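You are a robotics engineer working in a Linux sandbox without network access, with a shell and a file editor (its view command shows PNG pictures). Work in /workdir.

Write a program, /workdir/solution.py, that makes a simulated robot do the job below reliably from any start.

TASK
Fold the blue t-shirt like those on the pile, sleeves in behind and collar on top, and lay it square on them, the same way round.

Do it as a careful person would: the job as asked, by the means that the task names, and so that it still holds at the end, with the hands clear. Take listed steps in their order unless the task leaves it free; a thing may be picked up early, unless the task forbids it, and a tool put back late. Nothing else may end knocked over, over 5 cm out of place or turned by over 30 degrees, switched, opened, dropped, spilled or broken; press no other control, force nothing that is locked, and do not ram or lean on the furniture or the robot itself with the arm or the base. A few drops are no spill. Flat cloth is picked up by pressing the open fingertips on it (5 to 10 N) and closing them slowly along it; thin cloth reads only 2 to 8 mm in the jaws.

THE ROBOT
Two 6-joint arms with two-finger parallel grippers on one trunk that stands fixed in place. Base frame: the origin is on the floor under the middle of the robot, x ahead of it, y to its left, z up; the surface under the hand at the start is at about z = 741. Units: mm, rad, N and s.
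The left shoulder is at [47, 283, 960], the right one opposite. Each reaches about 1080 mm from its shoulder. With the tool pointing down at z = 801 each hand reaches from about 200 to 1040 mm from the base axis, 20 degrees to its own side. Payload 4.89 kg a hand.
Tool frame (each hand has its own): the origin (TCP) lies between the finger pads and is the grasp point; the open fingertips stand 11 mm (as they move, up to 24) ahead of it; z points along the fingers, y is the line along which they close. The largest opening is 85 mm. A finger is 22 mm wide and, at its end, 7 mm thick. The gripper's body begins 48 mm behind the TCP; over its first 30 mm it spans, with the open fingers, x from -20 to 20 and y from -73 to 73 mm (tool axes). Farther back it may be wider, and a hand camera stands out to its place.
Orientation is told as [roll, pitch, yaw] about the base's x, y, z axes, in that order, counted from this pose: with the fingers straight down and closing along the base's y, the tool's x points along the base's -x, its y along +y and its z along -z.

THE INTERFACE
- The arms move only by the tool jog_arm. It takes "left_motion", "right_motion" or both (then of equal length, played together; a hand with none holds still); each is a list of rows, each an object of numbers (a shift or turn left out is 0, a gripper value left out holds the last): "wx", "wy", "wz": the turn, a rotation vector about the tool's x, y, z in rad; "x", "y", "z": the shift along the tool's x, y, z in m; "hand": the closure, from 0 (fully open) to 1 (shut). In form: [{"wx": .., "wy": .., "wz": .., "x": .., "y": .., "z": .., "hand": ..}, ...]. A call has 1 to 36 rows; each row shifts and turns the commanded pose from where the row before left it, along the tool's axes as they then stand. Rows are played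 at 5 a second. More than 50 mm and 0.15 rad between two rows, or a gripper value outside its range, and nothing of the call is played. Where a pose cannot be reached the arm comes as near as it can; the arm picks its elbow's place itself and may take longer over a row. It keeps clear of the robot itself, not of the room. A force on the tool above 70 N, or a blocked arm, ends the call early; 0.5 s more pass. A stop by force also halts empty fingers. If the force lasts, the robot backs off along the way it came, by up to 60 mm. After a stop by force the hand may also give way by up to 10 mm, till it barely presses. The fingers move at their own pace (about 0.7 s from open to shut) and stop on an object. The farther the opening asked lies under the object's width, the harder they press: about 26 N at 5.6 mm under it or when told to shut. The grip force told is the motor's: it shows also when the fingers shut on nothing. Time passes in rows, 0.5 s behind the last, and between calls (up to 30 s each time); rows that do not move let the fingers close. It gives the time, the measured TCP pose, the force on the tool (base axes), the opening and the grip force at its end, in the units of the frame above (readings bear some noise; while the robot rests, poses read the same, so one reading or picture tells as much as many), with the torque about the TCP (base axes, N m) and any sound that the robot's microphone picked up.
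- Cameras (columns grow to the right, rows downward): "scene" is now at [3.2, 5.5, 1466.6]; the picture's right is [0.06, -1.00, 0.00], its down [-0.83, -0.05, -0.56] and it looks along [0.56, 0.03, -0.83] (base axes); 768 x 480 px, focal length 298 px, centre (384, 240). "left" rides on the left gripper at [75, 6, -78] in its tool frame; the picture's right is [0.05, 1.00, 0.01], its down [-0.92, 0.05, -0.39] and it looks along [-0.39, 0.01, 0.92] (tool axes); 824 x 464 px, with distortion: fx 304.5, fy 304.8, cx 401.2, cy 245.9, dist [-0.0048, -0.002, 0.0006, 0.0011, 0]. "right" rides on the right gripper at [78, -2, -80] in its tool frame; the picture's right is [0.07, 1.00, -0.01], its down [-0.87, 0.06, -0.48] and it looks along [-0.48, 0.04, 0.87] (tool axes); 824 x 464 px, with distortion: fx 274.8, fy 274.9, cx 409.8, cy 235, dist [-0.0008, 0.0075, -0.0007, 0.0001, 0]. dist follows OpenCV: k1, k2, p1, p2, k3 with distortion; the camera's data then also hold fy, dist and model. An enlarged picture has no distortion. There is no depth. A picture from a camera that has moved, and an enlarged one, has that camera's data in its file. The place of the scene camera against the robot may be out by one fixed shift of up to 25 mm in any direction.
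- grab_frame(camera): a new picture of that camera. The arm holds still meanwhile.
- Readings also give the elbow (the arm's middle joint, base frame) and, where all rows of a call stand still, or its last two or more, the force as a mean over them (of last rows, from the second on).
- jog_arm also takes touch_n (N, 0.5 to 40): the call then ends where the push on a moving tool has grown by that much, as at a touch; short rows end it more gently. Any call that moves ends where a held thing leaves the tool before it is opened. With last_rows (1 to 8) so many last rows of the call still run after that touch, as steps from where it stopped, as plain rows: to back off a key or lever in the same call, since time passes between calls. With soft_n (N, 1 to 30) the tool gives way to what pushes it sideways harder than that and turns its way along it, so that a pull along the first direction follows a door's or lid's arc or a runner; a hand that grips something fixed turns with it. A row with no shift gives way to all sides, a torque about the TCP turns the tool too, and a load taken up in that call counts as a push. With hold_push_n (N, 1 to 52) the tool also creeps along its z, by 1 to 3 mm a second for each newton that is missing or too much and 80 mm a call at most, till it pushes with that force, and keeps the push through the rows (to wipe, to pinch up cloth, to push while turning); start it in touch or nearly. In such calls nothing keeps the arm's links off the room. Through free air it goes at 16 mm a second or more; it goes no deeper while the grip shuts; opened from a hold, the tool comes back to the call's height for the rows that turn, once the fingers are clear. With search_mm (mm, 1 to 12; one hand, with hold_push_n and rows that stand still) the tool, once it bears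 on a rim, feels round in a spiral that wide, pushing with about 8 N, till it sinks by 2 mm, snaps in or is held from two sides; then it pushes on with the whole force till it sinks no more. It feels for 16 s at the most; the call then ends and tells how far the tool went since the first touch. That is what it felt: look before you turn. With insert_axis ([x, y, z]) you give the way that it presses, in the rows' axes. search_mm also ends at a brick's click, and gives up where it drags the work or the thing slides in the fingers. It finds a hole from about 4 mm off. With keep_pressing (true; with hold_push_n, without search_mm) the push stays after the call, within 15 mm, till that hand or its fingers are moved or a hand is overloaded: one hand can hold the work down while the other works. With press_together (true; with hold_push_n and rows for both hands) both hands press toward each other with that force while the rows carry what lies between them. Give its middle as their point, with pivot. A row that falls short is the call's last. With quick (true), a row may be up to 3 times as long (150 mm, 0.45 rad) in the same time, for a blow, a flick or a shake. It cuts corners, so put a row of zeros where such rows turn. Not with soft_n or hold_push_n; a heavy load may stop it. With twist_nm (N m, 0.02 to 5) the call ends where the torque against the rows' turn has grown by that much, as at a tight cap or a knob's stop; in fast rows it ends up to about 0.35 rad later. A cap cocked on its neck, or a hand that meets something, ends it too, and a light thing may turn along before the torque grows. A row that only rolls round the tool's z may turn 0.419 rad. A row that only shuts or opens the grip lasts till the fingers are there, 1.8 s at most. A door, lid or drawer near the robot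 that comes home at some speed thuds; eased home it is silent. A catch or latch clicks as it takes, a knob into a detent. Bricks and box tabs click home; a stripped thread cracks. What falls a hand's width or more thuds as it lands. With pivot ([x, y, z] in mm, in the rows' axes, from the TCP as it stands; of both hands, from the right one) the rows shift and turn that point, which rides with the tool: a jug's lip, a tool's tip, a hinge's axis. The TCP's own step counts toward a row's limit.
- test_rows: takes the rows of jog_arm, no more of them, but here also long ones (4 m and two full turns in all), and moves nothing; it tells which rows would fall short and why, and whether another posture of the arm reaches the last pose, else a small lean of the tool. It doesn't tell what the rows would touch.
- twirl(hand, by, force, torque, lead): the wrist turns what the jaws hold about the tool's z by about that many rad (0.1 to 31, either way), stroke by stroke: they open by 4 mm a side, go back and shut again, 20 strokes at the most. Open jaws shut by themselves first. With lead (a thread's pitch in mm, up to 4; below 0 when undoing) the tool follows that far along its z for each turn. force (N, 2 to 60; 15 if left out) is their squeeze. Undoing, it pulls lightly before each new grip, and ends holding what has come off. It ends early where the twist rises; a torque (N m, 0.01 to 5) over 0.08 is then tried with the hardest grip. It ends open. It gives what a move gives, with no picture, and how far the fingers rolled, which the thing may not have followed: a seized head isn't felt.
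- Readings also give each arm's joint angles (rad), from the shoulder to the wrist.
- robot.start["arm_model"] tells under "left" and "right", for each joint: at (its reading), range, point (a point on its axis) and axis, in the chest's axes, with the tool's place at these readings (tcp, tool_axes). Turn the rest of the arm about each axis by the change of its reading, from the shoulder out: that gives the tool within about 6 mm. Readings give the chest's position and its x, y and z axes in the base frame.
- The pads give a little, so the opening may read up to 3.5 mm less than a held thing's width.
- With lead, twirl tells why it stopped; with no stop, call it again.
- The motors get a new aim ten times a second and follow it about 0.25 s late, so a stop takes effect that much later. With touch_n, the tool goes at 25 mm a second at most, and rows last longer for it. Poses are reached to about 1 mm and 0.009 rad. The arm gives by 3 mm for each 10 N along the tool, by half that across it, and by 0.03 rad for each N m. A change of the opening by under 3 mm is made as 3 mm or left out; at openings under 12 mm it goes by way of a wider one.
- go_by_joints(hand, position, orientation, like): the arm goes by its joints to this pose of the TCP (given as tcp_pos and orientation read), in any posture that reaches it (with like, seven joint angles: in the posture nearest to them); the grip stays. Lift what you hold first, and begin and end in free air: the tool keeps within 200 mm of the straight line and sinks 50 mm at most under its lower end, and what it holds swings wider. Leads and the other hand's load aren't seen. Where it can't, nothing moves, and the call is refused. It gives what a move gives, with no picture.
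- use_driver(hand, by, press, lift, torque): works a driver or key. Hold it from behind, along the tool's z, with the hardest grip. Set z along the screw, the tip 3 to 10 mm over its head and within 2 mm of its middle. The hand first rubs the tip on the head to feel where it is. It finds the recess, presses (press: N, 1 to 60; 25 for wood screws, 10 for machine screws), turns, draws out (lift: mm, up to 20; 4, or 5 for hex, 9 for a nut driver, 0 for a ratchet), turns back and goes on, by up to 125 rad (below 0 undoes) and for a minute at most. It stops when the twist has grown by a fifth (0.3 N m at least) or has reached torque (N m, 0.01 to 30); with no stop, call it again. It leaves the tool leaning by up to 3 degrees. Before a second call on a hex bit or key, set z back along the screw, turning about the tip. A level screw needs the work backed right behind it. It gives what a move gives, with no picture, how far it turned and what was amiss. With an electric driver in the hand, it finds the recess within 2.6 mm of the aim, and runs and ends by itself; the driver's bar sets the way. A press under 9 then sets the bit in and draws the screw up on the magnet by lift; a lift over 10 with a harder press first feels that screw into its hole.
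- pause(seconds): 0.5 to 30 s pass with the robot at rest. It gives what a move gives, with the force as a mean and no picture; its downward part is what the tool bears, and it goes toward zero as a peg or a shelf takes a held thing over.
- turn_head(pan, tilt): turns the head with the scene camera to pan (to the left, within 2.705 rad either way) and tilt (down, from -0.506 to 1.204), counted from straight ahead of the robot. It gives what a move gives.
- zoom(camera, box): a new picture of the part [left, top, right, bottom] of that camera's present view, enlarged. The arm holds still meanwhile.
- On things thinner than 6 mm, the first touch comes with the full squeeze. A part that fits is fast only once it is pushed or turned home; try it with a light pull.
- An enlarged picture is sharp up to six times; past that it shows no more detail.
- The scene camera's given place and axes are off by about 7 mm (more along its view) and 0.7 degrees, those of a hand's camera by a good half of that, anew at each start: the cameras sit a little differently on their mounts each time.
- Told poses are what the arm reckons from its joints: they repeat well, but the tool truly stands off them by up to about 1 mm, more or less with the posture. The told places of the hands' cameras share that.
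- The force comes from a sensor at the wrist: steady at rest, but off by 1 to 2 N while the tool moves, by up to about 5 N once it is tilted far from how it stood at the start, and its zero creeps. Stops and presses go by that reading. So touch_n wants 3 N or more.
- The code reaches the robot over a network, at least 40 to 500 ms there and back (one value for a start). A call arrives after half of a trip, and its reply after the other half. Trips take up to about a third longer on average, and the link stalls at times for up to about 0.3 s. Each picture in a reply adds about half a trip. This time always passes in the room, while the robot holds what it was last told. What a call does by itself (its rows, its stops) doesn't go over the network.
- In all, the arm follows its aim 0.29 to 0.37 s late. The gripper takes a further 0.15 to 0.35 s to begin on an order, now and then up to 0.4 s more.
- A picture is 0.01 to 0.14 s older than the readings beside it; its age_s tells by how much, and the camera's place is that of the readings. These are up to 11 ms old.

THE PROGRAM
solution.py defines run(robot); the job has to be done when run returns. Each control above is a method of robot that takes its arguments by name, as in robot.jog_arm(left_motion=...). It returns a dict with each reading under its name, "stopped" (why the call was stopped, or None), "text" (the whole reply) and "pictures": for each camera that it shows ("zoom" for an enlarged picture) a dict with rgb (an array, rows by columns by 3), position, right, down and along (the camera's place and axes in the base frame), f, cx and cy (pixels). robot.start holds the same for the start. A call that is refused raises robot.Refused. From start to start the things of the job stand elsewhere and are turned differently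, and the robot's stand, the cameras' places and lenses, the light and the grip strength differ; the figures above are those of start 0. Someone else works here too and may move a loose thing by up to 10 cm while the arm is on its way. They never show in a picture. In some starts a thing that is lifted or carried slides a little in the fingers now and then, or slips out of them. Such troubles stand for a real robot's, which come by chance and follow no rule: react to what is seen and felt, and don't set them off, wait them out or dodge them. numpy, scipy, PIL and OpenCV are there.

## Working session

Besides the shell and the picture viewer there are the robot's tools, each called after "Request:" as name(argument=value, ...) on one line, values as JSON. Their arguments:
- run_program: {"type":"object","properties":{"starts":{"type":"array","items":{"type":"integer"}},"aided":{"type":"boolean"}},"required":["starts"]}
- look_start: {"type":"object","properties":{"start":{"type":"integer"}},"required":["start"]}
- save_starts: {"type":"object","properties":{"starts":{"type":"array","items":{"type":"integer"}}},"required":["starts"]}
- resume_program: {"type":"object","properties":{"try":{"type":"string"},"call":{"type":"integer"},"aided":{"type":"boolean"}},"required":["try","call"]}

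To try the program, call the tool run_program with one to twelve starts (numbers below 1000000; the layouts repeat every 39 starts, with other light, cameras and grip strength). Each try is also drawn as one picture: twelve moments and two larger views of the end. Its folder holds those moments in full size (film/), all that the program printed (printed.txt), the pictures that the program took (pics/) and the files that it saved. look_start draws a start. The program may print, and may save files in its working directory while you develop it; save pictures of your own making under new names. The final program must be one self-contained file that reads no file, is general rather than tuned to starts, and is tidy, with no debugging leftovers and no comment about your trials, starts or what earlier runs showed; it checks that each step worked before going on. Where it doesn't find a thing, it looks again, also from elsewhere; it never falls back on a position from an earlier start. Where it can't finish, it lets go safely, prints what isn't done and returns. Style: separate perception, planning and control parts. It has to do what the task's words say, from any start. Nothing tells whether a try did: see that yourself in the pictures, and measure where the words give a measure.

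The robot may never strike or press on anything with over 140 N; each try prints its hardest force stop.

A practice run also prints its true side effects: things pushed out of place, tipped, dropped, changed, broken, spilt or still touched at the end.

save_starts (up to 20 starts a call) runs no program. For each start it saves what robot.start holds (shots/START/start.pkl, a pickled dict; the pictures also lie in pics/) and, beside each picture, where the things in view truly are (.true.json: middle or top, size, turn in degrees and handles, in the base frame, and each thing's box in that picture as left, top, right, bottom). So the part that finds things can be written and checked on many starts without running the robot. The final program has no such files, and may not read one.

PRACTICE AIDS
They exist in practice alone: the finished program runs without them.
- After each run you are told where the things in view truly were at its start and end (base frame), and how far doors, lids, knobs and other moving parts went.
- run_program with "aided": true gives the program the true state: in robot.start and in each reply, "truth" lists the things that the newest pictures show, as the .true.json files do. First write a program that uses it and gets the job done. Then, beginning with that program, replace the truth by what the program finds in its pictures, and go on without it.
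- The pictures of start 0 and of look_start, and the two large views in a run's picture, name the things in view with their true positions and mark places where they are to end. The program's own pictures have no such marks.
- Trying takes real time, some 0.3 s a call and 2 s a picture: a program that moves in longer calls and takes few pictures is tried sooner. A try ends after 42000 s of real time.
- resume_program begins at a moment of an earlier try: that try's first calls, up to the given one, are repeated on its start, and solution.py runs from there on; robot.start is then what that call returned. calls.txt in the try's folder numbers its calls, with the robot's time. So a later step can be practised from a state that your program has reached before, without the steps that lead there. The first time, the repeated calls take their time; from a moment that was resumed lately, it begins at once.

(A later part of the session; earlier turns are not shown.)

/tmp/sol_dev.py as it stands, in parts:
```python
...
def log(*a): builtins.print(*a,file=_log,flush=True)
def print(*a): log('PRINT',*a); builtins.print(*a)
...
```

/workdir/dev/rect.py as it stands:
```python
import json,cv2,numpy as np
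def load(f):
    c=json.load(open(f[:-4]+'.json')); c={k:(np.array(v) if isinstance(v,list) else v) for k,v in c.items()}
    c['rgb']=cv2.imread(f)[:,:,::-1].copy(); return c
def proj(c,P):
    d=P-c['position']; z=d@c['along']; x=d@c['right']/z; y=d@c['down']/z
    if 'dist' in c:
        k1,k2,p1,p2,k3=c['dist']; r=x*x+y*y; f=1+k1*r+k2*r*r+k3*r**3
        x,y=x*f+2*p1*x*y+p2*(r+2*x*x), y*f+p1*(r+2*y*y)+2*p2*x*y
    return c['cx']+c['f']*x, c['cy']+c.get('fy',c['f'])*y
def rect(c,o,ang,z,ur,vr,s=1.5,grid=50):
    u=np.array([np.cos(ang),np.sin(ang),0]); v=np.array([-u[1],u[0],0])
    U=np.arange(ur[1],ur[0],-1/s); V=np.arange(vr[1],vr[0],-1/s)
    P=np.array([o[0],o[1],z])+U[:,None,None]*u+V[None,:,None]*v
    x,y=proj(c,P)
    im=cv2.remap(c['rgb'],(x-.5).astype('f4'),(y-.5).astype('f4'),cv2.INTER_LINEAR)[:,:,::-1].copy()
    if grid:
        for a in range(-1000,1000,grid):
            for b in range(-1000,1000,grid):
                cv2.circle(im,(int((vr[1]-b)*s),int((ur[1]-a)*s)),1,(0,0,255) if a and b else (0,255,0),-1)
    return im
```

Request:
run_program(starts=[20,21,22,23,24,25,26,27,28,29,30,31])

```text
start 20: the program ran to its end; ended at 162 s after 90 calls; force stops 0; side effects: none; picture: runs/028_start20/film.png
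truly, at the start (base frame, mm): blue t-shirt middle [618.0, 65.0, 733.0], its own corners (two of the hem, then the upper outer ends) [[427.0, -147.0, 733.0], [356.0, 178.0, 733.0], [676.0, 336.0, 734.0], [783.0, -158.0, 734.0]], the middle of its top edge [816.0, 108.0, 732.0], 100% lying open; folded t-shirt middle [546.0, -501.0, 761.0]; folded t-shirt middle [550.0, -494.0, 741.0]
truly, at the end (base frame, mm): blue t-shirt middle [537.0, -494.0, 784.0], its own corners (two of the hem, then the upper outer ends) [[627.0, -461.0, 781.0], [635.0, -503.0, 785.0], [558.0, -427.0, 788.0], [579.0, -550.0, 782.0]], the middle of its top edge [645.0, -475.0, 778.0], 25% lying open; folded t-shirt middle [546.0, -501.0, 760.0]; folded t-shirt middle [551.0, -494.0, 740.0]
The blue t-shirt lies folded on the pile.

start 21: the program ran to its end; ended at 162 s after 90 calls; force stops 0; side effects: none; picture: runs/028_start21/film.png
truly, at the start (base frame, mm): blue t-shirt middle [608.0, -36.0, 752.0], its own corners (two of the hem, then the upper outer ends) [[378.0, -205.0, 752.0], [375.0, 128.0, 752.0], [720.0, 217.0, 753.0], [725.0, -288.0, 753.0]], the middle of its top edge [810.0, -34.0, 751.0], 100% lying open; folded t-shirt middle [598.0, -375.0, 780.0]; folded t-shirt middle [606.0, -371.0, 760.0]
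truly, at the end (base frame, mm): blue t-shirt middle [590.0, -370.0, 804.0], its own corners (two of the hem, then the upper outer ends) [[684.0, -391.0, 795.0], [666.0, -424.0, 800.0], [630.0, -326.0, 806.0], [594.0, -419.0, 804.0]], the middle of its top edge [688.0, -408.0, 792.0], 24% lying open; folded t-shirt middle [598.0, -375.0, 779.0]; folded t-shirt middle [606.0, -371.0, 760.0]
The blue t-shirt lies folded on the pile.

start 22: the program ran to its end; ended at 137 s after 91 calls; force stops 0; side effects: none; picture: runs/028_start22/film.png
truly, at the start (base frame, mm): blue t-shirt middle [588.0, -36.0, 745.0], its own corners (two of the hem, then the upper outer ends) [[344.0, -184.0, 744.0], [369.0, 148.0, 745.0], [721.0, 207.0, 745.0], [683.0, -296.0, 745.0]], the middle of its top edge [790.0, -51.0, 744.0], 100% lying open; folded t-shirt middle [465.0, -386.0, 772.0]; folded t-shirt middle [472.0, -381.0, 753.0]
truly, at the end (base frame, mm): blue t-shirt middle [456.0, -378.0, 797.0], its own corners (two of the hem, then the upper outer ends) [[539.0, -382.0, 797.0], [531.0, -420.0, 794.0], [498.0, -327.0, 806.0], [483.0, -444.0, 794.0]], the middle of its top edge [556.0, -417.0, 785.0], 26% lying open; folded t-shirt middle [465.0, -386.0, 772.0]; folded t-shirt middle [472.0, -381.0, 752.0]
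The blue t-shirt lies folded on the pile.

start 23: the program ran to its end; ended at 149 s after 90 calls; force stops 0; side effects: none; picture: runs/028_start23/film.png
truly, at the start (base frame, mm): blue t-shirt middle [635.0, -85.0, 745.0], its own corners (two of the hem, then the upper outer ends) [[410.0, -260.0, 745.0], [398.0, 73.0, 745.0], [741.0, 171.0, 746.0], [759.0, -334.0, 746.0]], the middle of its top edge [838.0, -78.0, 745.0], 100% lying open; folded t-shirt middle [450.0, -404.0, 773.0]; folded t-shirt middle [458.0, -402.0, 753.0]
truly, at the end (base frame, mm): blue t-shirt middle [452.0, -392.0, 797.0], its own corners (two of the hem, then the upper outer ends) [[537.0, -413.0, 793.0], [514.0, -454.0, 793.0], [506.0, -354.0, 805.0], [454.0, -457.0, 793.0]], the middle of its top edge [541.0, -449.0, 785.0], 24% lying open; folded t-shirt middle [451.0, -404.0, 772.0]; folded t-shirt middle [459.0, -402.0, 753.0]
The blue t-shirt lies folded on the pile.

start 24: the program ran to its end; ended at 150 s after 91 calls; force stops 0; side effects: none; picture: runs/028_start24/film.png
truly, at the start (base frame, mm): blue t-shirt middle [540.0, 54.0, 733.0], its own corners (two of the hem, then the upper outer ends) [[386.0, -186.0, 732.0], [263.0, 123.0, 732.0], [553.0, 331.0, 733.0], [740.0, -138.0, 733.0]], the middle of its top edge [728.0, 129.0, 732.0], 100% lying open; folded t-shirt middle [517.0, -395.0, 760.0]; folded t-shirt middle [523.0, -390.0, 740.0]
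truly, at the end (base frame, mm): blue t-shirt middle [506.0, -391.0, 784.0], its own corners (two of the hem, then the upper outer ends) [[593.0, -387.0, 778.0], [593.0, -420.0, 778.0], [533.0, -325.0, 790.0], [510.0, -401.0, 777.0]], the middle of its top edge [612.0, -401.0, 774.0], 23% lying open; folded t-shirt middle [517.0, -395.0, 759.0]; folded t-shirt middle [523.0, -390.0, 740.0]
The blue t-shirt lies folded on the pile.

start 25: the program ran to its end; ended at 151 s after 97 calls; force stops 0; side effects: none; picture: runs/028_start25/film.png
truly, at the start (base frame, mm): blue t-shirt middle [631.0, 36.0, 734.0], its own corners (two of the hem, then the upper outer ends) [[455.0, -152.0, 786.0], [363.0, 128.0, 735.0], [669.0, 309.0, 734.0], [810.0, -173.0, 733.0]], the middle of its top edge [825.0, 93.0, 732.0], 100% lying open; folded t-shirt middle [522.0, -232.0, 760.0]; folded t-shirt middle [527.0, -226.0, 740.0]
truly, at the end (base frame, mm): blue t-shirt middle [517.0, -238.0, 784.0], its own corners (two of the hem, then the upper outer ends) [[614.0, -210.0, 784.0], [616.0, -268.0, 784.0], [516.0, -182.0, 795.0], [556.0, -298.0, 792.0]], the middle of its top edge [621.0, -236.0, 783.0], 25% lying open; folded t-shirt middle [520.0, -231.0, 759.0]; folded t-shirt middle [527.0, -226.0, 740.0]
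The blue t-shirt lies folded on the pile.

start 26: the program ran to its end; ended at 158 s after 90 calls; force stops 0; side effects: none; picture: runs/028_start26/film.png
truly, at the start (base frame, mm): blue t-shirt middle [648.0, -9.0, 746.0], its own corners (two of the hem, then the upper outer ends) [[412.0, -169.0, 746.0], [421.0, 164.0, 746.0], [770.0, 240.0, 747.0], [756.0, -264.0, 747.0]], the middle of its top edge [851.0, -15.0, 746.0], 100% lying open; folded t-shirt middle [528.0, -528.0, 774.0]; folded t-shirt middle [534.0, -521.0, 754.0]
truly, at the end (base frame, mm): blue t-shirt middle [520.0, -535.0, 797.0], its own corners (two of the hem, then the upper outer ends) [[603.0, -507.0, 794.0], [603.0, -547.0, 795.0], [552.0, -477.0, 801.0], [559.0, -592.0, 802.0]], the middle of its top edge [634.0, -533.0, 786.0], 26% lying open; folded t-shirt middle [529.0, -528.0, 773.0]; folded t-shirt middle [534.0, -521.0, 754.0]
The blue t-shirt lies folded on the pile.

start 27: the program ran to its end; ended at 169 s after 90 calls; force stops 0; side effects: none; picture: runs/028_start27/film.png
truly, at the start (base frame, mm): blue t-shirt middle [569.0, -31.0, 736.0], its own corners (two of the hem, then the upper outer ends) [[368.0, -234.0, 736.0], [312.0, 94.0, 736.0], [640.0, 237.0, 737.0], [724.0, -261.0, 737.0]], the middle of its top edge [769.0, 3.0, 736.0], 100% lying open; folded t-shirt middle [462.0, -518.0, 764.0]; folded t-shirt middle [471.0, -517.0, 744.0]
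truly, at the end (base frame, mm): blue t-shirt middle [460.0, -504.0, 788.0], its own corners (two of the hem, then the upper outer ends) [[534.0, -554.0, 782.0], [498.0, -588.0, 780.0], [512.0, -473.0, 794.0], [450.0, -559.0, 788.0]], the middle of its top edge [532.0, -583.0, 776.0], 25% lying open; folded t-shirt middle [463.0, -518.0, 763.0]; folded t-shirt middle [471.0, -517.0, 744.0]
The blue t-shirt lies folded on the pile.

start 28: the program ran to its end; ended at 195 s after 89 calls; force stops 0; side effects: none; picture: runs/028_start28/film.png
truly, at the start (base frame, mm): blue t-shirt middle [646.0, -21.0, 736.0], its own corners (two of the hem, then the upper outer ends) [[430.0, -207.0, 736.0], [401.0, 124.0, 736.0], [739.0, 240.0, 737.0], [782.0, -263.0, 737.0]], the middle of its top edge [848.0, -4.0, 736.0], 100% lying open; folded t-shirt middle [598.0, -477.0, 764.0]; folded t-shirt middle [603.0, -470.0, 744.0]
truly, at the end (base frame, mm): blue t-shirt middle [588.0, -471.0, 788.0], its own corners (two of the hem, then the upper outer ends) [[671.0, -444.0, 787.0], [682.0, -479.0, 787.0], [612.0, -405.0, 797.0], [632.0, -533.0, 791.0]], the middle of its top edge [695.0, -450.0, 776.0], 25% lying open; folded t-shirt middle [599.0, -477.0, 763.0]; folded t-shirt middle [603.0, -470.0, 744.0]
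The blue t-shirt lies folded on the pile.

start 29: the program ran to its end; ended at 145 s after 89 calls; force stops 0; side effects: none; picture: runs/028_start29/film.png
truly, at the start (base frame, mm): blue t-shirt middle [668.0, 24.0, 734.0], its own corners (two of the hem, then the upper outer ends) [[473.0, -184.0, 733.0], [408.0, 142.0, 734.0], [731.0, 294.0, 734.0], [829.0, -201.0, 734.0]], the middle of its top edge [866.0, 64.0, 733.0], 100% lying open; folded t-shirt middle [485.0, -356.0, 761.0]; folded t-shirt middle [492.0, -351.0, 741.0]
truly, at the end (base frame, mm): blue t-shirt middle [476.0, -351.0, 786.0], its own corners (two of the hem, then the upper outer ends) [[560.0, -357.0, 785.0], [560.0, -389.0, 786.0], [518.0, -293.0, 795.0], [485.0, -412.0, 787.0]], the middle of its top edge [581.0, -376.0, 775.0], 25% lying open; folded t-shirt middle [486.0, -356.0, 760.0]; folded t-shirt middle [492.0, -351.0, 741.0]
The blue t-shirt lies folded on the pile.

start 30: the program ran to its end; ended at 159 s after 100 calls; force stops 0; side effects: none; picture: runs/028_start30/film.png
truly, at the start (base frame, mm): blue t-shirt middle [589.0, 79.0, 748.0], its own corners (two of the hem, then the upper outer ends) [[350.0, -78.0, 747.0], [363.0, 255.0, 748.0], [713.0, 327.0, 748.0], [693.0, -177.0, 748.0]], the middle of its top edge [791.0, 71.0, 747.0], 100% lying open; folded t-shirt middle [452.0, -362.0, 775.0]; folded t-shirt middle [460.0, -364.0, 755.0]
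truly, at the end (base frame, mm): blue t-shirt middle [445.0, -352.0, 797.0], its own corners (two of the hem, then the upper outer ends) [[506.0, -422.0, 792.0], [456.0, -446.0, 791.0], [506.0, -355.0, 799.0], [412.0, -414.0, 802.0]], the middle of its top edge [497.0, -452.0, 787.0], 27% lying open; folded t-shirt middle [452.0, -363.0, 774.0]; folded t-shirt middle [460.0, -365.0, 755.0]
The blue t-shirt lies folded on the pile.

start 31: the program ran to its end; ended at 160 s after 92 calls; force stops 0; side effects: none; picture: runs/028_start31/film.png
truly, at the start (base frame, mm): blue t-shirt middle [559.0, -38.0, 734.0], its own corners (two of the hem, then the upper outer ends) [[323.0, -198.0, 733.0], [332.0, 135.0, 734.0], [681.0, 212.0, 734.0], [667.0, -293.0, 734.0]], the middle of its top edge [762.0, -43.0, 733.0], 100% lying open; folded t-shirt middle [449.0, -440.0, 761.0]; folded t-shirt middle [443.0, -434.0, 741.0]
truly, at the end (base frame, mm): blue t-shirt middle [452.0, -453.0, 783.0], its own corners (two of the hem, then the upper outer ends) [[450.0, -382.0, 783.0], [475.0, -378.0, 784.0], [402.0, -415.0, 785.0], [503.0, -429.0, 777.0]], the middle of its top edge [461.0, -345.0, 774.0], 25% lying open; folded t-shirt middle [449.0, -439.0, 760.0]; folded t-shirt middle [443.0, -433.0, 741.0]
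The blue t-shirt lies folded on the pile.
```

```bash
cd /workdir; python3 dev/fin.py 028 20:546,-501,761 21:598,-375,780 22:465,-386,772 23:450,-404,773 24:517,-395,760 25:520,-231,760 26:528,-528,774 27:462,-518,764 28:598,-477,764 29:485,-356,761 30:452,-362,775 31:449,-440,761
```

```text
20 pile 204x172 shirt 209x175 off [2. 7.] turn 1.5 edge 11 own overhang 7 beyond pile 13
21 pile 215x182 shirt 206x181 off [0. 2.] turn 2.3 edge 9 own overhang 8 beyond pile 7
22 pile 211x179 shirt 211x187 off [-1.  1.] turn 0.4 edge 6 own overhang 12 beyond pile 12
23 pile 212x178 shirt 198x180 off [ 5. 10.] turn 1.3 edge 13 own overhang 4 beyond pile 12
24 pile 209x177 shirt 202x165 off [-3.  2.] turn 1.2 edge 10 own overhang 6 beyond pile 0
25 pile 205x171 shirt 201x180 off [  6. -10.] turn -1.3 edge 17 own overhang 7 beyond pile 17
26 pile 204x172 shirt 209x172 off [ 2. -7.] turn 1.0 edge 9 own overhang 9 beyond pile 14
27 pile 210x177 shirt 209x176 off [-1.  6.] turn -2.1 edge 10 own overhang 13 beyond pile 12
28 pile 203x172 shirt 209x174 off [1. 7.] turn 0.6 edge 9 own overhang 11 beyond pile 15
29 pile 204x172 shirt 203x180 off [-0.  2.] turn 0.5 edge 7 own overhang 9 beyond pile 9
30 pile 210x177 shirt 214x181 off [-1. -3.] turn -1.1 edge 7 own overhang 7 beyond pile 9
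31 pile 209x177 shirt 209x175 off [-3. -7.] turn -1.8 edge 12 own overhang 12 beyond pile 8
```

View /tmp/m.png

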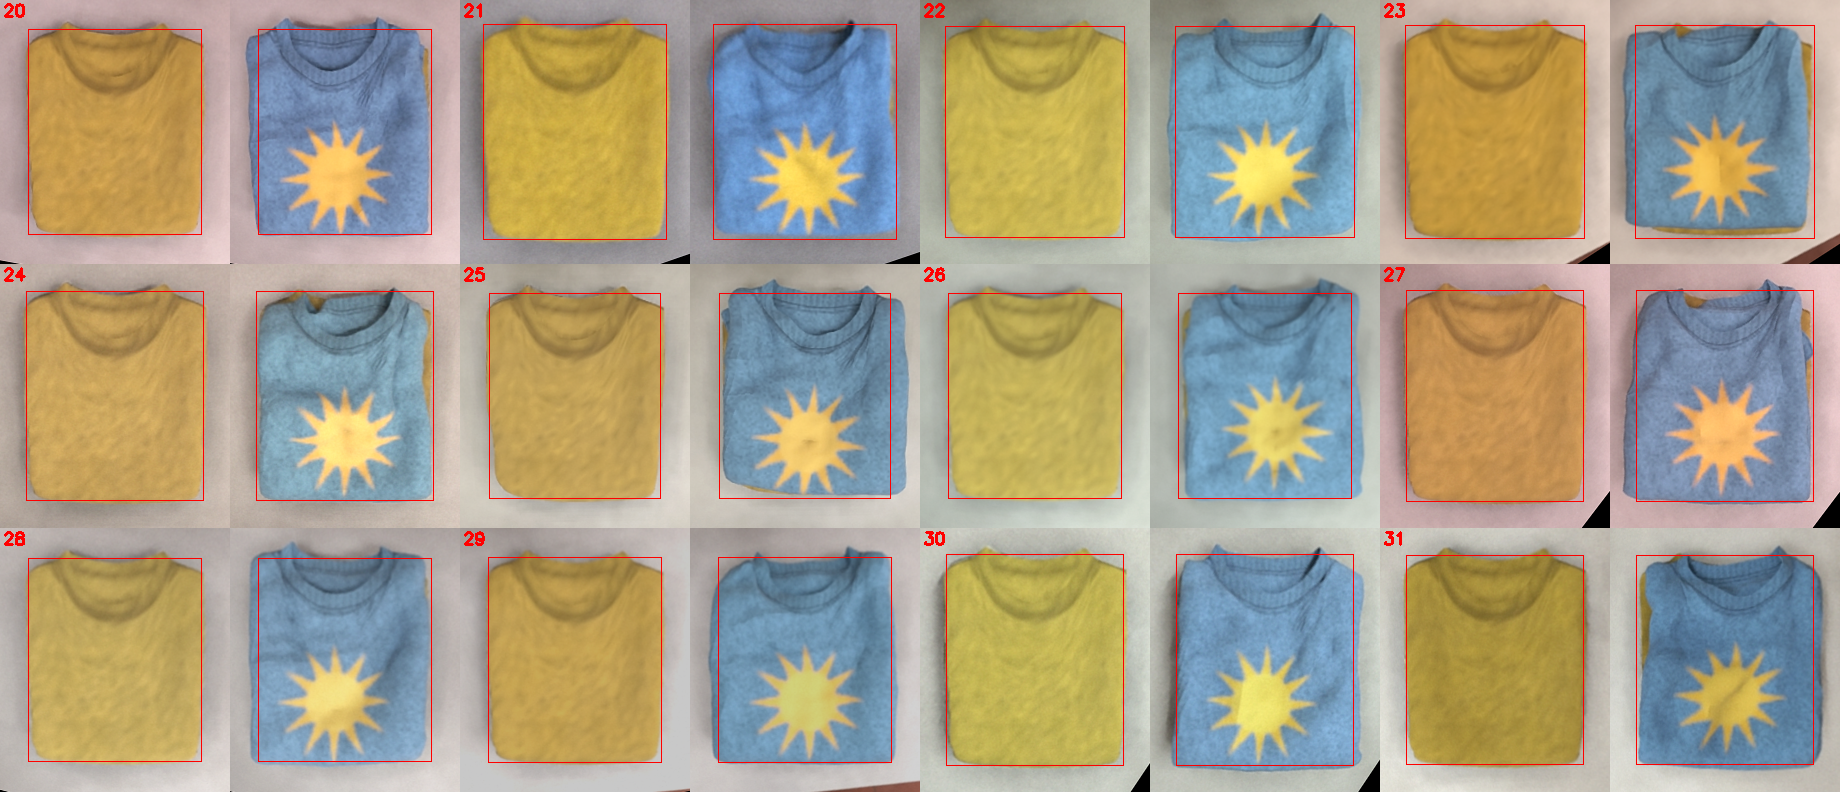

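View /workdir/runs/028_start25/film.png

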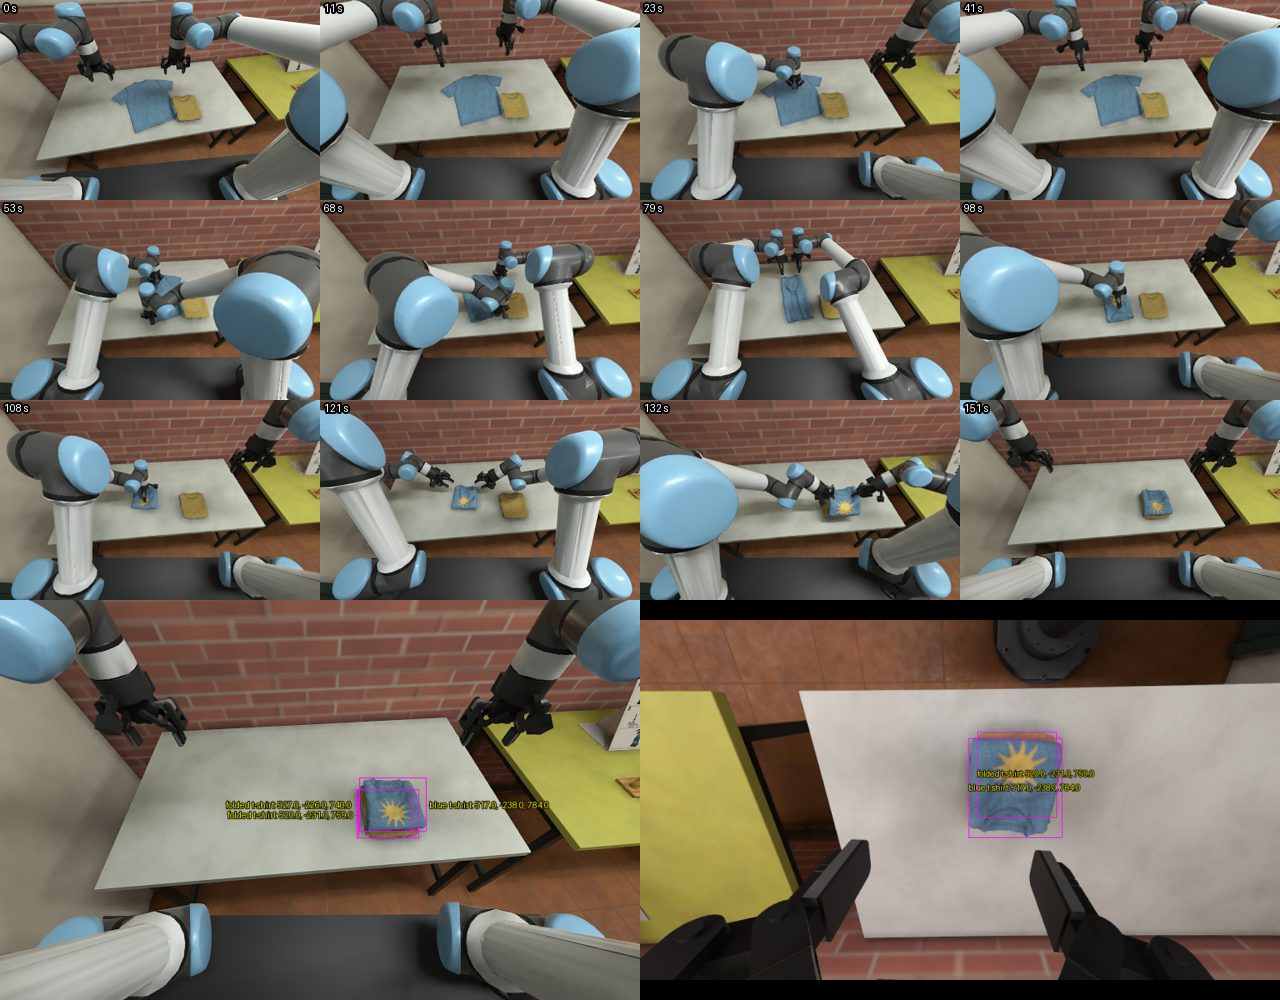

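```bash
cd /workdir; cat > dev/lat.py <<'E'
import sys,glob,re,numpy as np
R=[]
for run in sys.argv[1:]:
  for d in sorted(glob.glob('/workdir/runs/%s_start*'%run),key=lambda d:int(d.split('start')[1])):
    A=open(d+'/log.txt').read().splitlines(); st=[]
    for k,l in enumerate(A):
        if l.startswith('TRUTH stage'):
            m=re.match(r'TRUTH \w+ own (.*) neck (.*) corners (.*) mid (.*) top (.*)',l); own,neck,c,mid,top=[np.array(eval(x)) for x in m.groups()]
            j=[x for x in A[:k] if x.startswith('J')][-1]; st.append((mid,c[:,1].mean(),re.findall(r'gap ([\d.]+)',j),top))
        if l.startswith('EDGE'): break
    if not st: continue
    up=[i for i,s in enumerate(st) if s[0][2]>70]
    if len(up)!=1: continue
    i=up[0]; v=[st[0][0][1],st[i-1][0][1],st[i+1][0][1],st[-1][0][1]]
    off=eval(re.findall(r'PACKET .* off (\[.*\])','\n'.join(A))[-1])[1]
    R.append([*np.diff(v),off]); print(run,d.split('start')[1],'mid v',*v,'| take/carry/leave',*np.diff(v),'gaps',*st[i-1][2],'seen',off,'top',st[-1][3])
print('mean',np.mean(R,0).round(1),'sd',np.std(R,0).round(1))
E
python3 dev/lat.py 026 027
```

```text
026 0 mid v 0 -1 0 -268 | take/carry/leave -1 1 -268 gaps 8.3 7.7 seen -0.0 top 76
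026 1 mid v 0 -4 -6 -323 | take/carry/leave -4 -2 -317 gaps 7.2 8.0 seen -5.0 top 74
026 2 mid v 3 2 1 -293 | take/carry/leave -1 -1 -294 gaps 8.6 7.0 seen -1.0 top 74
026 3 mid v 0 7 8 -356 | take/carry/leave 7 1 -364 gaps 8.3 6.1 seen 6.0 top 76
026 4 mid v -3 -1 -2 -143 | take/carry/leave 2 -1 -141 gaps 7.8 7.1 seen 0.0 top 77
026 5 mid v -2 -1 -1 -377 | take/carry/leave 1 0 -376 gaps 5.9 6.4 seen 0.0 top 77
026 6 mid v -3 -1 -1 3 | take/carry/leave 2 0 4 gaps 7.9 7.9 seen 2.0 top 74
026 7 mid v 6 8 8 -337 | take/carry/leave 2 0 -345 gaps 8.4 7.3 seen 5.0 top 83
026 12 mid v 3 5 6 -280 | take/carry/leave 2 1 -286 gaps 7.5 6.0 seen 1.0 top 80
026 13 mid v -2 1 1 -94 | take/carry/leave 3 0 -95 gaps 8.7 8.0 seen -1.0 top 81
026 17 mid v -1 -1 -2 -217 | take/carry/leave 0 -1 -215 gaps 8.5 4.9 seen -2.0 top 75
026 18 mid v -1 1 1 -270 | take/carry/leave 2 0 -271 gaps 8.4 7.3 seen -0.0 top 76
027 0 mid v -1 -4 -4 -331 | take/carry/leave -3 0 -327 gaps 8.0 9.5 seen -8.0 top 75
027 1 mid v 0 -5 -6 -327 | take/carry/leave -5 -1 -321 gaps 4.4 8.8 seen -4.0 top 74
027 2 mid v 3 1 3 -281 | take/carry/leave -2 2 -284 gaps 7.0 7.4 seen -6.0 top 84
027 3 mid v 0 8 9 -345 | take/carry/leave 8 1 -354 gaps 7.9 4.7 seen 16.0 top 77
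027 4 mid v -2 0 -2 -132 | take/carry/leave 2 -2 -130 gaps 7.8 7.8 seen -1.0 top 75
027 5 mid v 0 4 8 -366 | take/carry/leave 4 4 -374 gaps 5.9 5.3 seen 6.0 top 74
027 6 mid v -3 1 1 17 | take/carry/leave 4 0 16 gaps 7.6 8.5 seen 3.0 top 73
027 7 mid v 6 2 2 -344 | take/carry/leave -4 0 -346 gaps 6.8 8.4 seen -7.0 top 76
027 12 mid v 3 2 -1 -268 | take/carry/leave -1 -3 -267 gaps 8.7 6.9 seen 8.0 top 82
027 17 mid v -1 -3 -1 -207 | take/carry/leave -2 2 -206 gaps 6.5 6.8 seen -2.0 top 74
027 18 mid v 1 -4 -6 -324 | take/carry/leave -5 -2 -318 gaps 8.1 10.0 seen -10.0 top 73
mean [   0.5   -0.  -255.6    0. ] sd [  3.5   1.5 111.7   5.6]
```

Request:
run_program(starts=[45,90,131,133,134,32,33,34,35,36,37,38])

```text
start 45: the program ran to its end; ended at 147 s after 92 calls; force stops 0; side effects: none; picture: runs/029_start45/film.png
truly, at the start (base frame, mm): blue t-shirt middle [655.0, 67.0, 739.0], its own corners (two of the hem, then the upper outer ends) [[408.0, -77.0, 739.0], [440.0, 255.0, 739.0], [793.0, 307.0, 740.0], [745.0, -195.0, 740.0]], the middle of its top edge [857.0, 48.0, 739.0], 100% lying open; folded t-shirt middle [496.0, -348.0, 767.0]; folded t-shirt middle [491.0, -341.0, 747.0]
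truly, at the end (base frame, mm): blue t-shirt middle [492.0, -358.0, 789.0], its own corners (two of the hem, then the upper outer ends) [[490.0, -263.0, 792.0], [538.0, -270.0, 787.0], [446.0, -317.0, 794.0], [553.0, -341.0, 784.0]], the middle of its top edge [511.0, -251.0, 787.0], 26% lying open; folded t-shirt middle [496.0, -347.0, 766.0]; folded t-shirt middle [491.0, -340.0, 747.0]
The blue t-shirt lies folded on the pile.

start 90: the program ran to its end; ended at 182 s after 104 calls; force stops 0; side effects: none; picture: runs/029_start90/film.png
truly, at the start (base frame, mm): blue t-shirt middle [644.0, 50.0, 733.0], its own corners (two of the hem, then the upper outer ends) [[541.0, -216.0, 733.0], [359.0, 62.0, 733.0], [602.0, 324.0, 734.0], [878.0, -99.0, 734.0]], the middle of its top edge [813.0, 161.0, 733.0], 100% lying open; folded t-shirt middle [530.0, -430.0, 761.0]; folded t-shirt middle [538.0, -433.0, 741.0]
truly, at the end (base frame, mm): blue t-shirt middle [534.0, -417.0, 785.0], its own corners (two of the hem, then the upper outer ends) [[587.0, -491.0, 780.0], [548.0, -503.0, 785.0], [602.0, -417.0, 790.0], [485.0, -464.0, 789.0]], the middle of its top edge [582.0, -513.0, 774.0], 25% lying open; folded t-shirt middle [530.0, -431.0, 760.0]; folded t-shirt middle [538.0, -433.0, 740.0]
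The blue t-shirt lies folded on the pile.

start 131: the program ran to its end; ended at 144 s after 89 calls; force stops 0; side effects: none; picture: runs/029_start131/film.png
truly, at the start (base frame, mm): blue t-shirt middle [655.0, -29.0, 743.0], its own corners (two of the hem, then the upper outer ends) [[437.0, -214.0, 742.0], [410.0, 118.0, 743.0], [749.0, 231.0, 743.0], [789.0, -272.0, 743.0]], the middle of its top edge [857.0, -13.0, 742.0], 100% lying open; folded t-shirt middle [530.0, -409.0, 770.0]; folded t-shirt middle [537.0, -412.0, 750.0]
truly, at the end (base frame, mm): blue t-shirt middle [529.0, -401.0, 792.0], its own corners (two of the hem, then the upper outer ends) [[584.0, -471.0, 790.0], [531.0, -485.0, 790.0], [587.0, -412.0, 794.0], [494.0, -457.0, 786.0]], the middle of its top edge [568.0, -502.0, 782.0], 27% lying open; folded t-shirt middle [529.0, -410.0, 769.0]; folded t-shirt middle [537.0, -413.0, 750.0]
The blue t-shirt lies folded on the pile.

start 133: the program ran to its end; ended at 172 s after 92 calls; force stops 0; side effects: none; picture: runs/029_start133/film.png
truly, at the start (base frame, mm): blue t-shirt middle [551.0, -19.0, 732.0], its own corners (two of the hem, then the upper outer ends) [[317.0, -183.0, 732.0], [321.0, 150.0, 732.0], [668.0, 232.0, 733.0], [662.0, -272.0, 733.0]], the middle of its top edge [753.0, -21.0, 732.0], 100% lying open; folded t-shirt middle [416.0, -444.0, 760.0]; folded t-shirt middle [413.0, -437.0, 740.0]
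truly, at the end (base frame, mm): blue t-shirt middle [416.0, -453.0, 782.0], its own corners (two of the hem, then the upper outer ends) [[415.0, -358.0, 779.0], [471.0, -388.0, 779.0], [379.0, -399.0, 787.0], [483.0, -439.0, 787.0]], the middle of its top edge [457.0, -349.0, 772.0], 27% lying open; folded t-shirt middle [416.0, -444.0, 759.0]; folded t-shirt middle [413.0, -437.0, 740.0]
The blue t-shirt lies folded on the pile.

start 134: the program ran to its end; ended at 158 s after 88 calls; force stops 0; side effects: none; picture: runs/029_start134/film.png
truly, at the start (base frame, mm): blue t-shirt middle [633.0, -53.0, 750.0], its own corners (two of the hem, then the upper outer ends) [[439.0, -263.0, 749.0], [372.0, 63.0, 749.0], [694.0, 217.0, 750.0], [796.0, -277.0, 750.0]], the middle of its top edge [831.0, -12.0, 749.0], 100% lying open; folded t-shirt middle [533.0, -489.0, 777.0]; folded t-shirt middle [541.0, -493.0, 757.0]
truly, at the end (base frame, mm): blue t-shirt middle [539.0, -477.0, 798.0], its own corners (two of the hem, then the upper outer ends) [[596.0, -551.0, 797.0], [552.0, -566.0, 797.0], [601.0, -486.0, 806.0], [501.0, -529.0, 792.0]], the middle of its top edge [583.0, -575.0, 789.0], 26% lying open; folded t-shirt middle [537.0, -488.0, 776.0]; folded t-shirt middle [543.0, -492.0, 757.0]
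The blue t-shirt lies folded on the pile.

start 32: the program ran to its end; ended at 163 s after 88 calls; force stops 0; side effects: none; picture: runs/029_start32/film.png
truly, at the start (base frame, mm): blue t-shirt middle [570.0, 120.0, 751.0], its own corners (two of the hem, then the upper outer ends) [[399.0, -108.0, 751.0], [299.0, 209.0, 751.0], [603.0, 395.0, 752.0], [755.0, -86.0, 752.0]], the middle of its top edge [763.0, 181.0, 751.0], 100% lying open; folded t-shirt middle [410.0, -301.0, 779.0]; folded t-shirt middle [412.0, -293.0, 759.0]
truly, at the end (base frame, mm): blue t-shirt middle [405.0, -304.0, 804.0], its own corners (two of the hem, then the upper outer ends) [[474.0, -253.0, 805.0], [486.0, -283.0, 802.0], [394.0, -230.0, 807.0], [463.0, -340.0, 805.0]], the middle of its top edge [491.0, -253.0, 792.0], 23% lying open; folded t-shirt middle [410.0, -301.0, 778.0]; folded t-shirt middle [412.0, -293.0, 759.0]
The blue t-shirt lies folded on the pile.

start 33: the program ran to its end; ended at 170 s after 91 calls; force stops 0; side effects: none; picture: runs/029_start33/film.png
truly, at the start (base frame, mm): blue t-shirt middle [590.0, 82.0, 740.0], its own corners (two of the hem, then the upper outer ends) [[349.0, -70.0, 739.0], [368.0, 262.0, 740.0], [719.0, 327.0, 740.0], [688.0, -176.0, 740.0]], the middle of its top edge [792.0, 70.0, 739.0], 100% lying open; folded t-shirt middle [585.0, -435.0, 767.0]; folded t-shirt middle [590.0, -428.0, 748.0]
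truly, at the end (base frame, mm): blue t-shirt middle [580.0, -426.0, 793.0], its own corners (two of the hem, then the upper outer ends) [[666.0, -396.0, 787.0], [669.0, -442.0, 789.0], [603.0, -364.0, 802.0], [608.0, -476.0, 787.0]], the middle of its top edge [685.0, -409.0, 779.0], 25% lying open; folded t-shirt middle [585.0, -435.0, 767.0]; folded t-shirt middle [590.0, -428.0, 747.0]
The blue t-shirt lies folded on the pile.

start 34: the program ran to its end; ended at 166 s after 88 calls; force stops 0; side effects: none; picture: runs/029_start34/film.png
truly, at the start (base frame, mm): blue t-shirt middle [651.0, -48.0, 744.0], its own corners (two of the hem, then the upper outer ends) [[470.0, -269.0, 743.0], [384.0, 53.0, 744.0], [697.0, 225.0, 744.0], [827.0, -262.0, 744.0]], the middle of its top edge [847.0, 4.0, 743.0], 100% lying open; folded t-shirt middle [553.0, -427.0, 771.0]; folded t-shirt middle [558.0, -420.0, 752.0]
truly, at the end (base frame, mm): blue t-shirt middle [544.0, -427.0, 795.0], its own corners (two of the hem, then the upper outer ends) [[628.0, -399.0, 794.0], [632.0, -431.0, 795.0], [570.0, -360.0, 805.0], [590.0, -488.0, 804.0]], the middle of its top edge [654.0, -411.0, 784.0], 26% lying open; folded t-shirt middle [553.0, -427.0, 771.0]; folded t-shirt middle [558.0, -420.0, 751.0]
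The blue t-shirt lies folded on the pile.

start 35: the program ran to its end; ended at 150 s after 89 calls; force stops 0; side effects: none; picture: runs/029_start35/film.png
truly, at the start (base frame, mm): blue t-shirt middle [593.0, -5.0, 733.0], its own corners (two of the hem, then the upper outer ends) [[443.0, -248.0, 732.0], [315.0, 60.0, 733.0], [602.0, 272.0, 733.0], [796.0, -194.0, 733.0]], the middle of its top edge [780.0, 73.0, 732.0], 100% lying open; folded t-shirt middle [459.0, -487.0, 760.0]; folded t-shirt middle [462.0, -479.0, 740.0]
truly, at the end (base frame, mm): blue t-shirt middle [450.0, -495.0, 784.0], its own corners (two of the hem, then the upper outer ends) [[518.0, -443.0, 778.0], [540.0, -479.0, 786.0], [449.0, -437.0, 787.0], [493.0, -533.0, 784.0]], the middle of its top edge [543.0, -454.0, 772.0], 24% lying open; folded t-shirt middle [460.0, -486.0, 759.0]; folded t-shirt middle [462.0, -478.0, 740.0]
The blue t-shirt lies folded on the pile.

start 36: the program ran to its end; ended at 147 s after 89 calls; force stops 0; side effects: none; picture: runs/029_start36/film.png
truly, at the start (base frame, mm): blue t-shirt middle [609.0, 114.0, 738.0], its own corners (two of the hem, then the upper outer ends) [[491.0, -145.0, 737.0], [325.0, 143.0, 738.0], [582.0, 390.0, 738.0], [834.0, -47.0, 738.0]], the middle of its top edge [784.0, 215.0, 737.0], 100% lying open; folded t-shirt middle [458.0, -301.0, 765.0]; folded t-shirt middle [461.0, -293.0, 745.0]
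truly, at the end (base frame, mm): blue t-shirt middle [450.0, -295.0, 790.0], its own corners (two of the hem, then the upper outer ends) [[526.0, -254.0, 784.0], [538.0, -293.0, 783.0], [453.0, -233.0, 797.0], [491.0, -334.0, 791.0]], the middle of its top edge [541.0, -261.0, 779.0], 24% lying open; folded t-shirt middle [458.0, -300.0, 765.0]; folded t-shirt middle [461.0, -293.0, 745.0]
The blue t-shirt lies folded on the pile.

start 37: the program ran to its end; ended at 169 s after 89 calls; force stops 0; side effects: none; picture: runs/029_start37/film.png
truly, at the start (base frame, mm): blue t-shirt middle [555.0, 73.0, 741.0], its own corners (two of the hem, then the upper outer ends) [[347.0, -122.0, 740.0], [304.0, 208.0, 741.0], [636.0, 338.0, 741.0], [702.0, -162.0, 741.0]], the middle of its top edge [756.0, 99.0, 740.0], 100% lying open; folded t-shirt middle [535.0, -319.0, 768.0]; folded t-shirt middle [543.0, -318.0, 748.0]
truly, at the end (base frame, mm): blue t-shirt middle [526.0, -315.0, 791.0], its own corners (two of the hem, then the upper outer ends) [[600.0, -350.0, 788.0], [574.0, -371.0, 789.0], [593.0, -289.0, 793.0], [525.0, -375.0, 792.0]], the middle of its top edge [622.0, -383.0, 780.0], 28% lying open; folded t-shirt middle [535.0, -320.0, 767.0]; folded t-shirt middle [544.0, -318.0, 748.0]
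The blue t-shirt lies folded on the pile.

start 38: the program ran to its end; ended at 181 s after 91 calls; force stops 0; side effects: none; picture: runs/029_start38/film.png
truly, at the start (base frame, mm): blue t-shirt middle [619.0, -7.0, 736.0], its own corners (two of the hem, then the upper outer ends) [[382.0, -165.0, 736.0], [393.0, 168.0, 736.0], [742.0, 241.0, 737.0], [725.0, -263.0, 737.0]], the middle of its top edge [821.0, -14.0, 736.0], 100% lying open; folded t-shirt middle [658.0, -486.0, 764.0]; folded t-shirt middle [663.0, -479.0, 744.0]
truly, at the end (base frame, mm): blue t-shirt middle [649.0, -486.0, 789.0], its own corners (two of the hem, then the upper outer ends) [[733.0, -451.0, 785.0], [740.0, -490.0, 790.0], [667.0, -422.0, 798.0], [685.0, -539.0, 790.0]], the middle of its top edge [757.0, -472.0, 776.0], 26% lying open; folded t-shirt middle [658.0, -486.0, 763.0]
The blue t-shirt lies folded on the pile.
```

```bash
cd /workdir; python3 dev/fin.py 029 45:496,-348,767 90:530,-430,761 131:530,-409,770 133:416,-444,760 134:535,-489,777 32:410,-301,779 33:585,-435,767 34:553,-427,771 35:459,-487,760 36:458,-301,765 37:535,-319,768 38:658,-486,764
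```

```text
45 pile 216x183 shirt 223x199 off [-3. -1.] turn 0.9 edge 11 own overhang 8 beyond pile 14
90 pile 209x177 shirt 211x178 off [-1.  8.] turn 1.0 edge 10 own overhang 8 beyond pile 11
131 pile 208x177 shirt 210x187 off [ 1. -1.] turn -0.5 edge 7 own overhang 9 beyond pile 11
133 pile 205x173 shirt 209x180 off [ 1. -5.] turn -0.2 edge 9 own overhang 7 beyond pile 10
134 pile 208x176 shirt 210x185 off [-1.  8.] turn 0.4 edge 14 own overhang 7 beyond pile 15
32 pile 211x177 shirt 197x170 off [ 3. -2.] turn 1.8 edge 12 own overhang 8 beyond pile 5
33 pile 207x175 shirt 200x185 off [6. 9.] turn 0.5 edge 15 own overhang 6 beyond pile 16
34 pile 206x173 shirt 212x175 off [ 0. -1.] turn 0.9 edge 5 own overhang 7 beyond pile 10
35 pile 202x171 shirt 196x173 off [-3. -6.] turn -1.5 edge 9 own overhang 9 beyond pile 9
36 pile 210x178 shirt 194x184 off [1. 4.] turn -0.2 edge 9 own overhang 10 beyond pile 12
37 pile 211x179 shirt 224x190 off [ 1. -4.] turn 2.2 edge 14 own overhang 9 beyond pile 16
38 pile 203x172 shirt 207x178 off [ 1. -1.] turn -0.7 edge 6 own overhang 8 beyond pile 10
```

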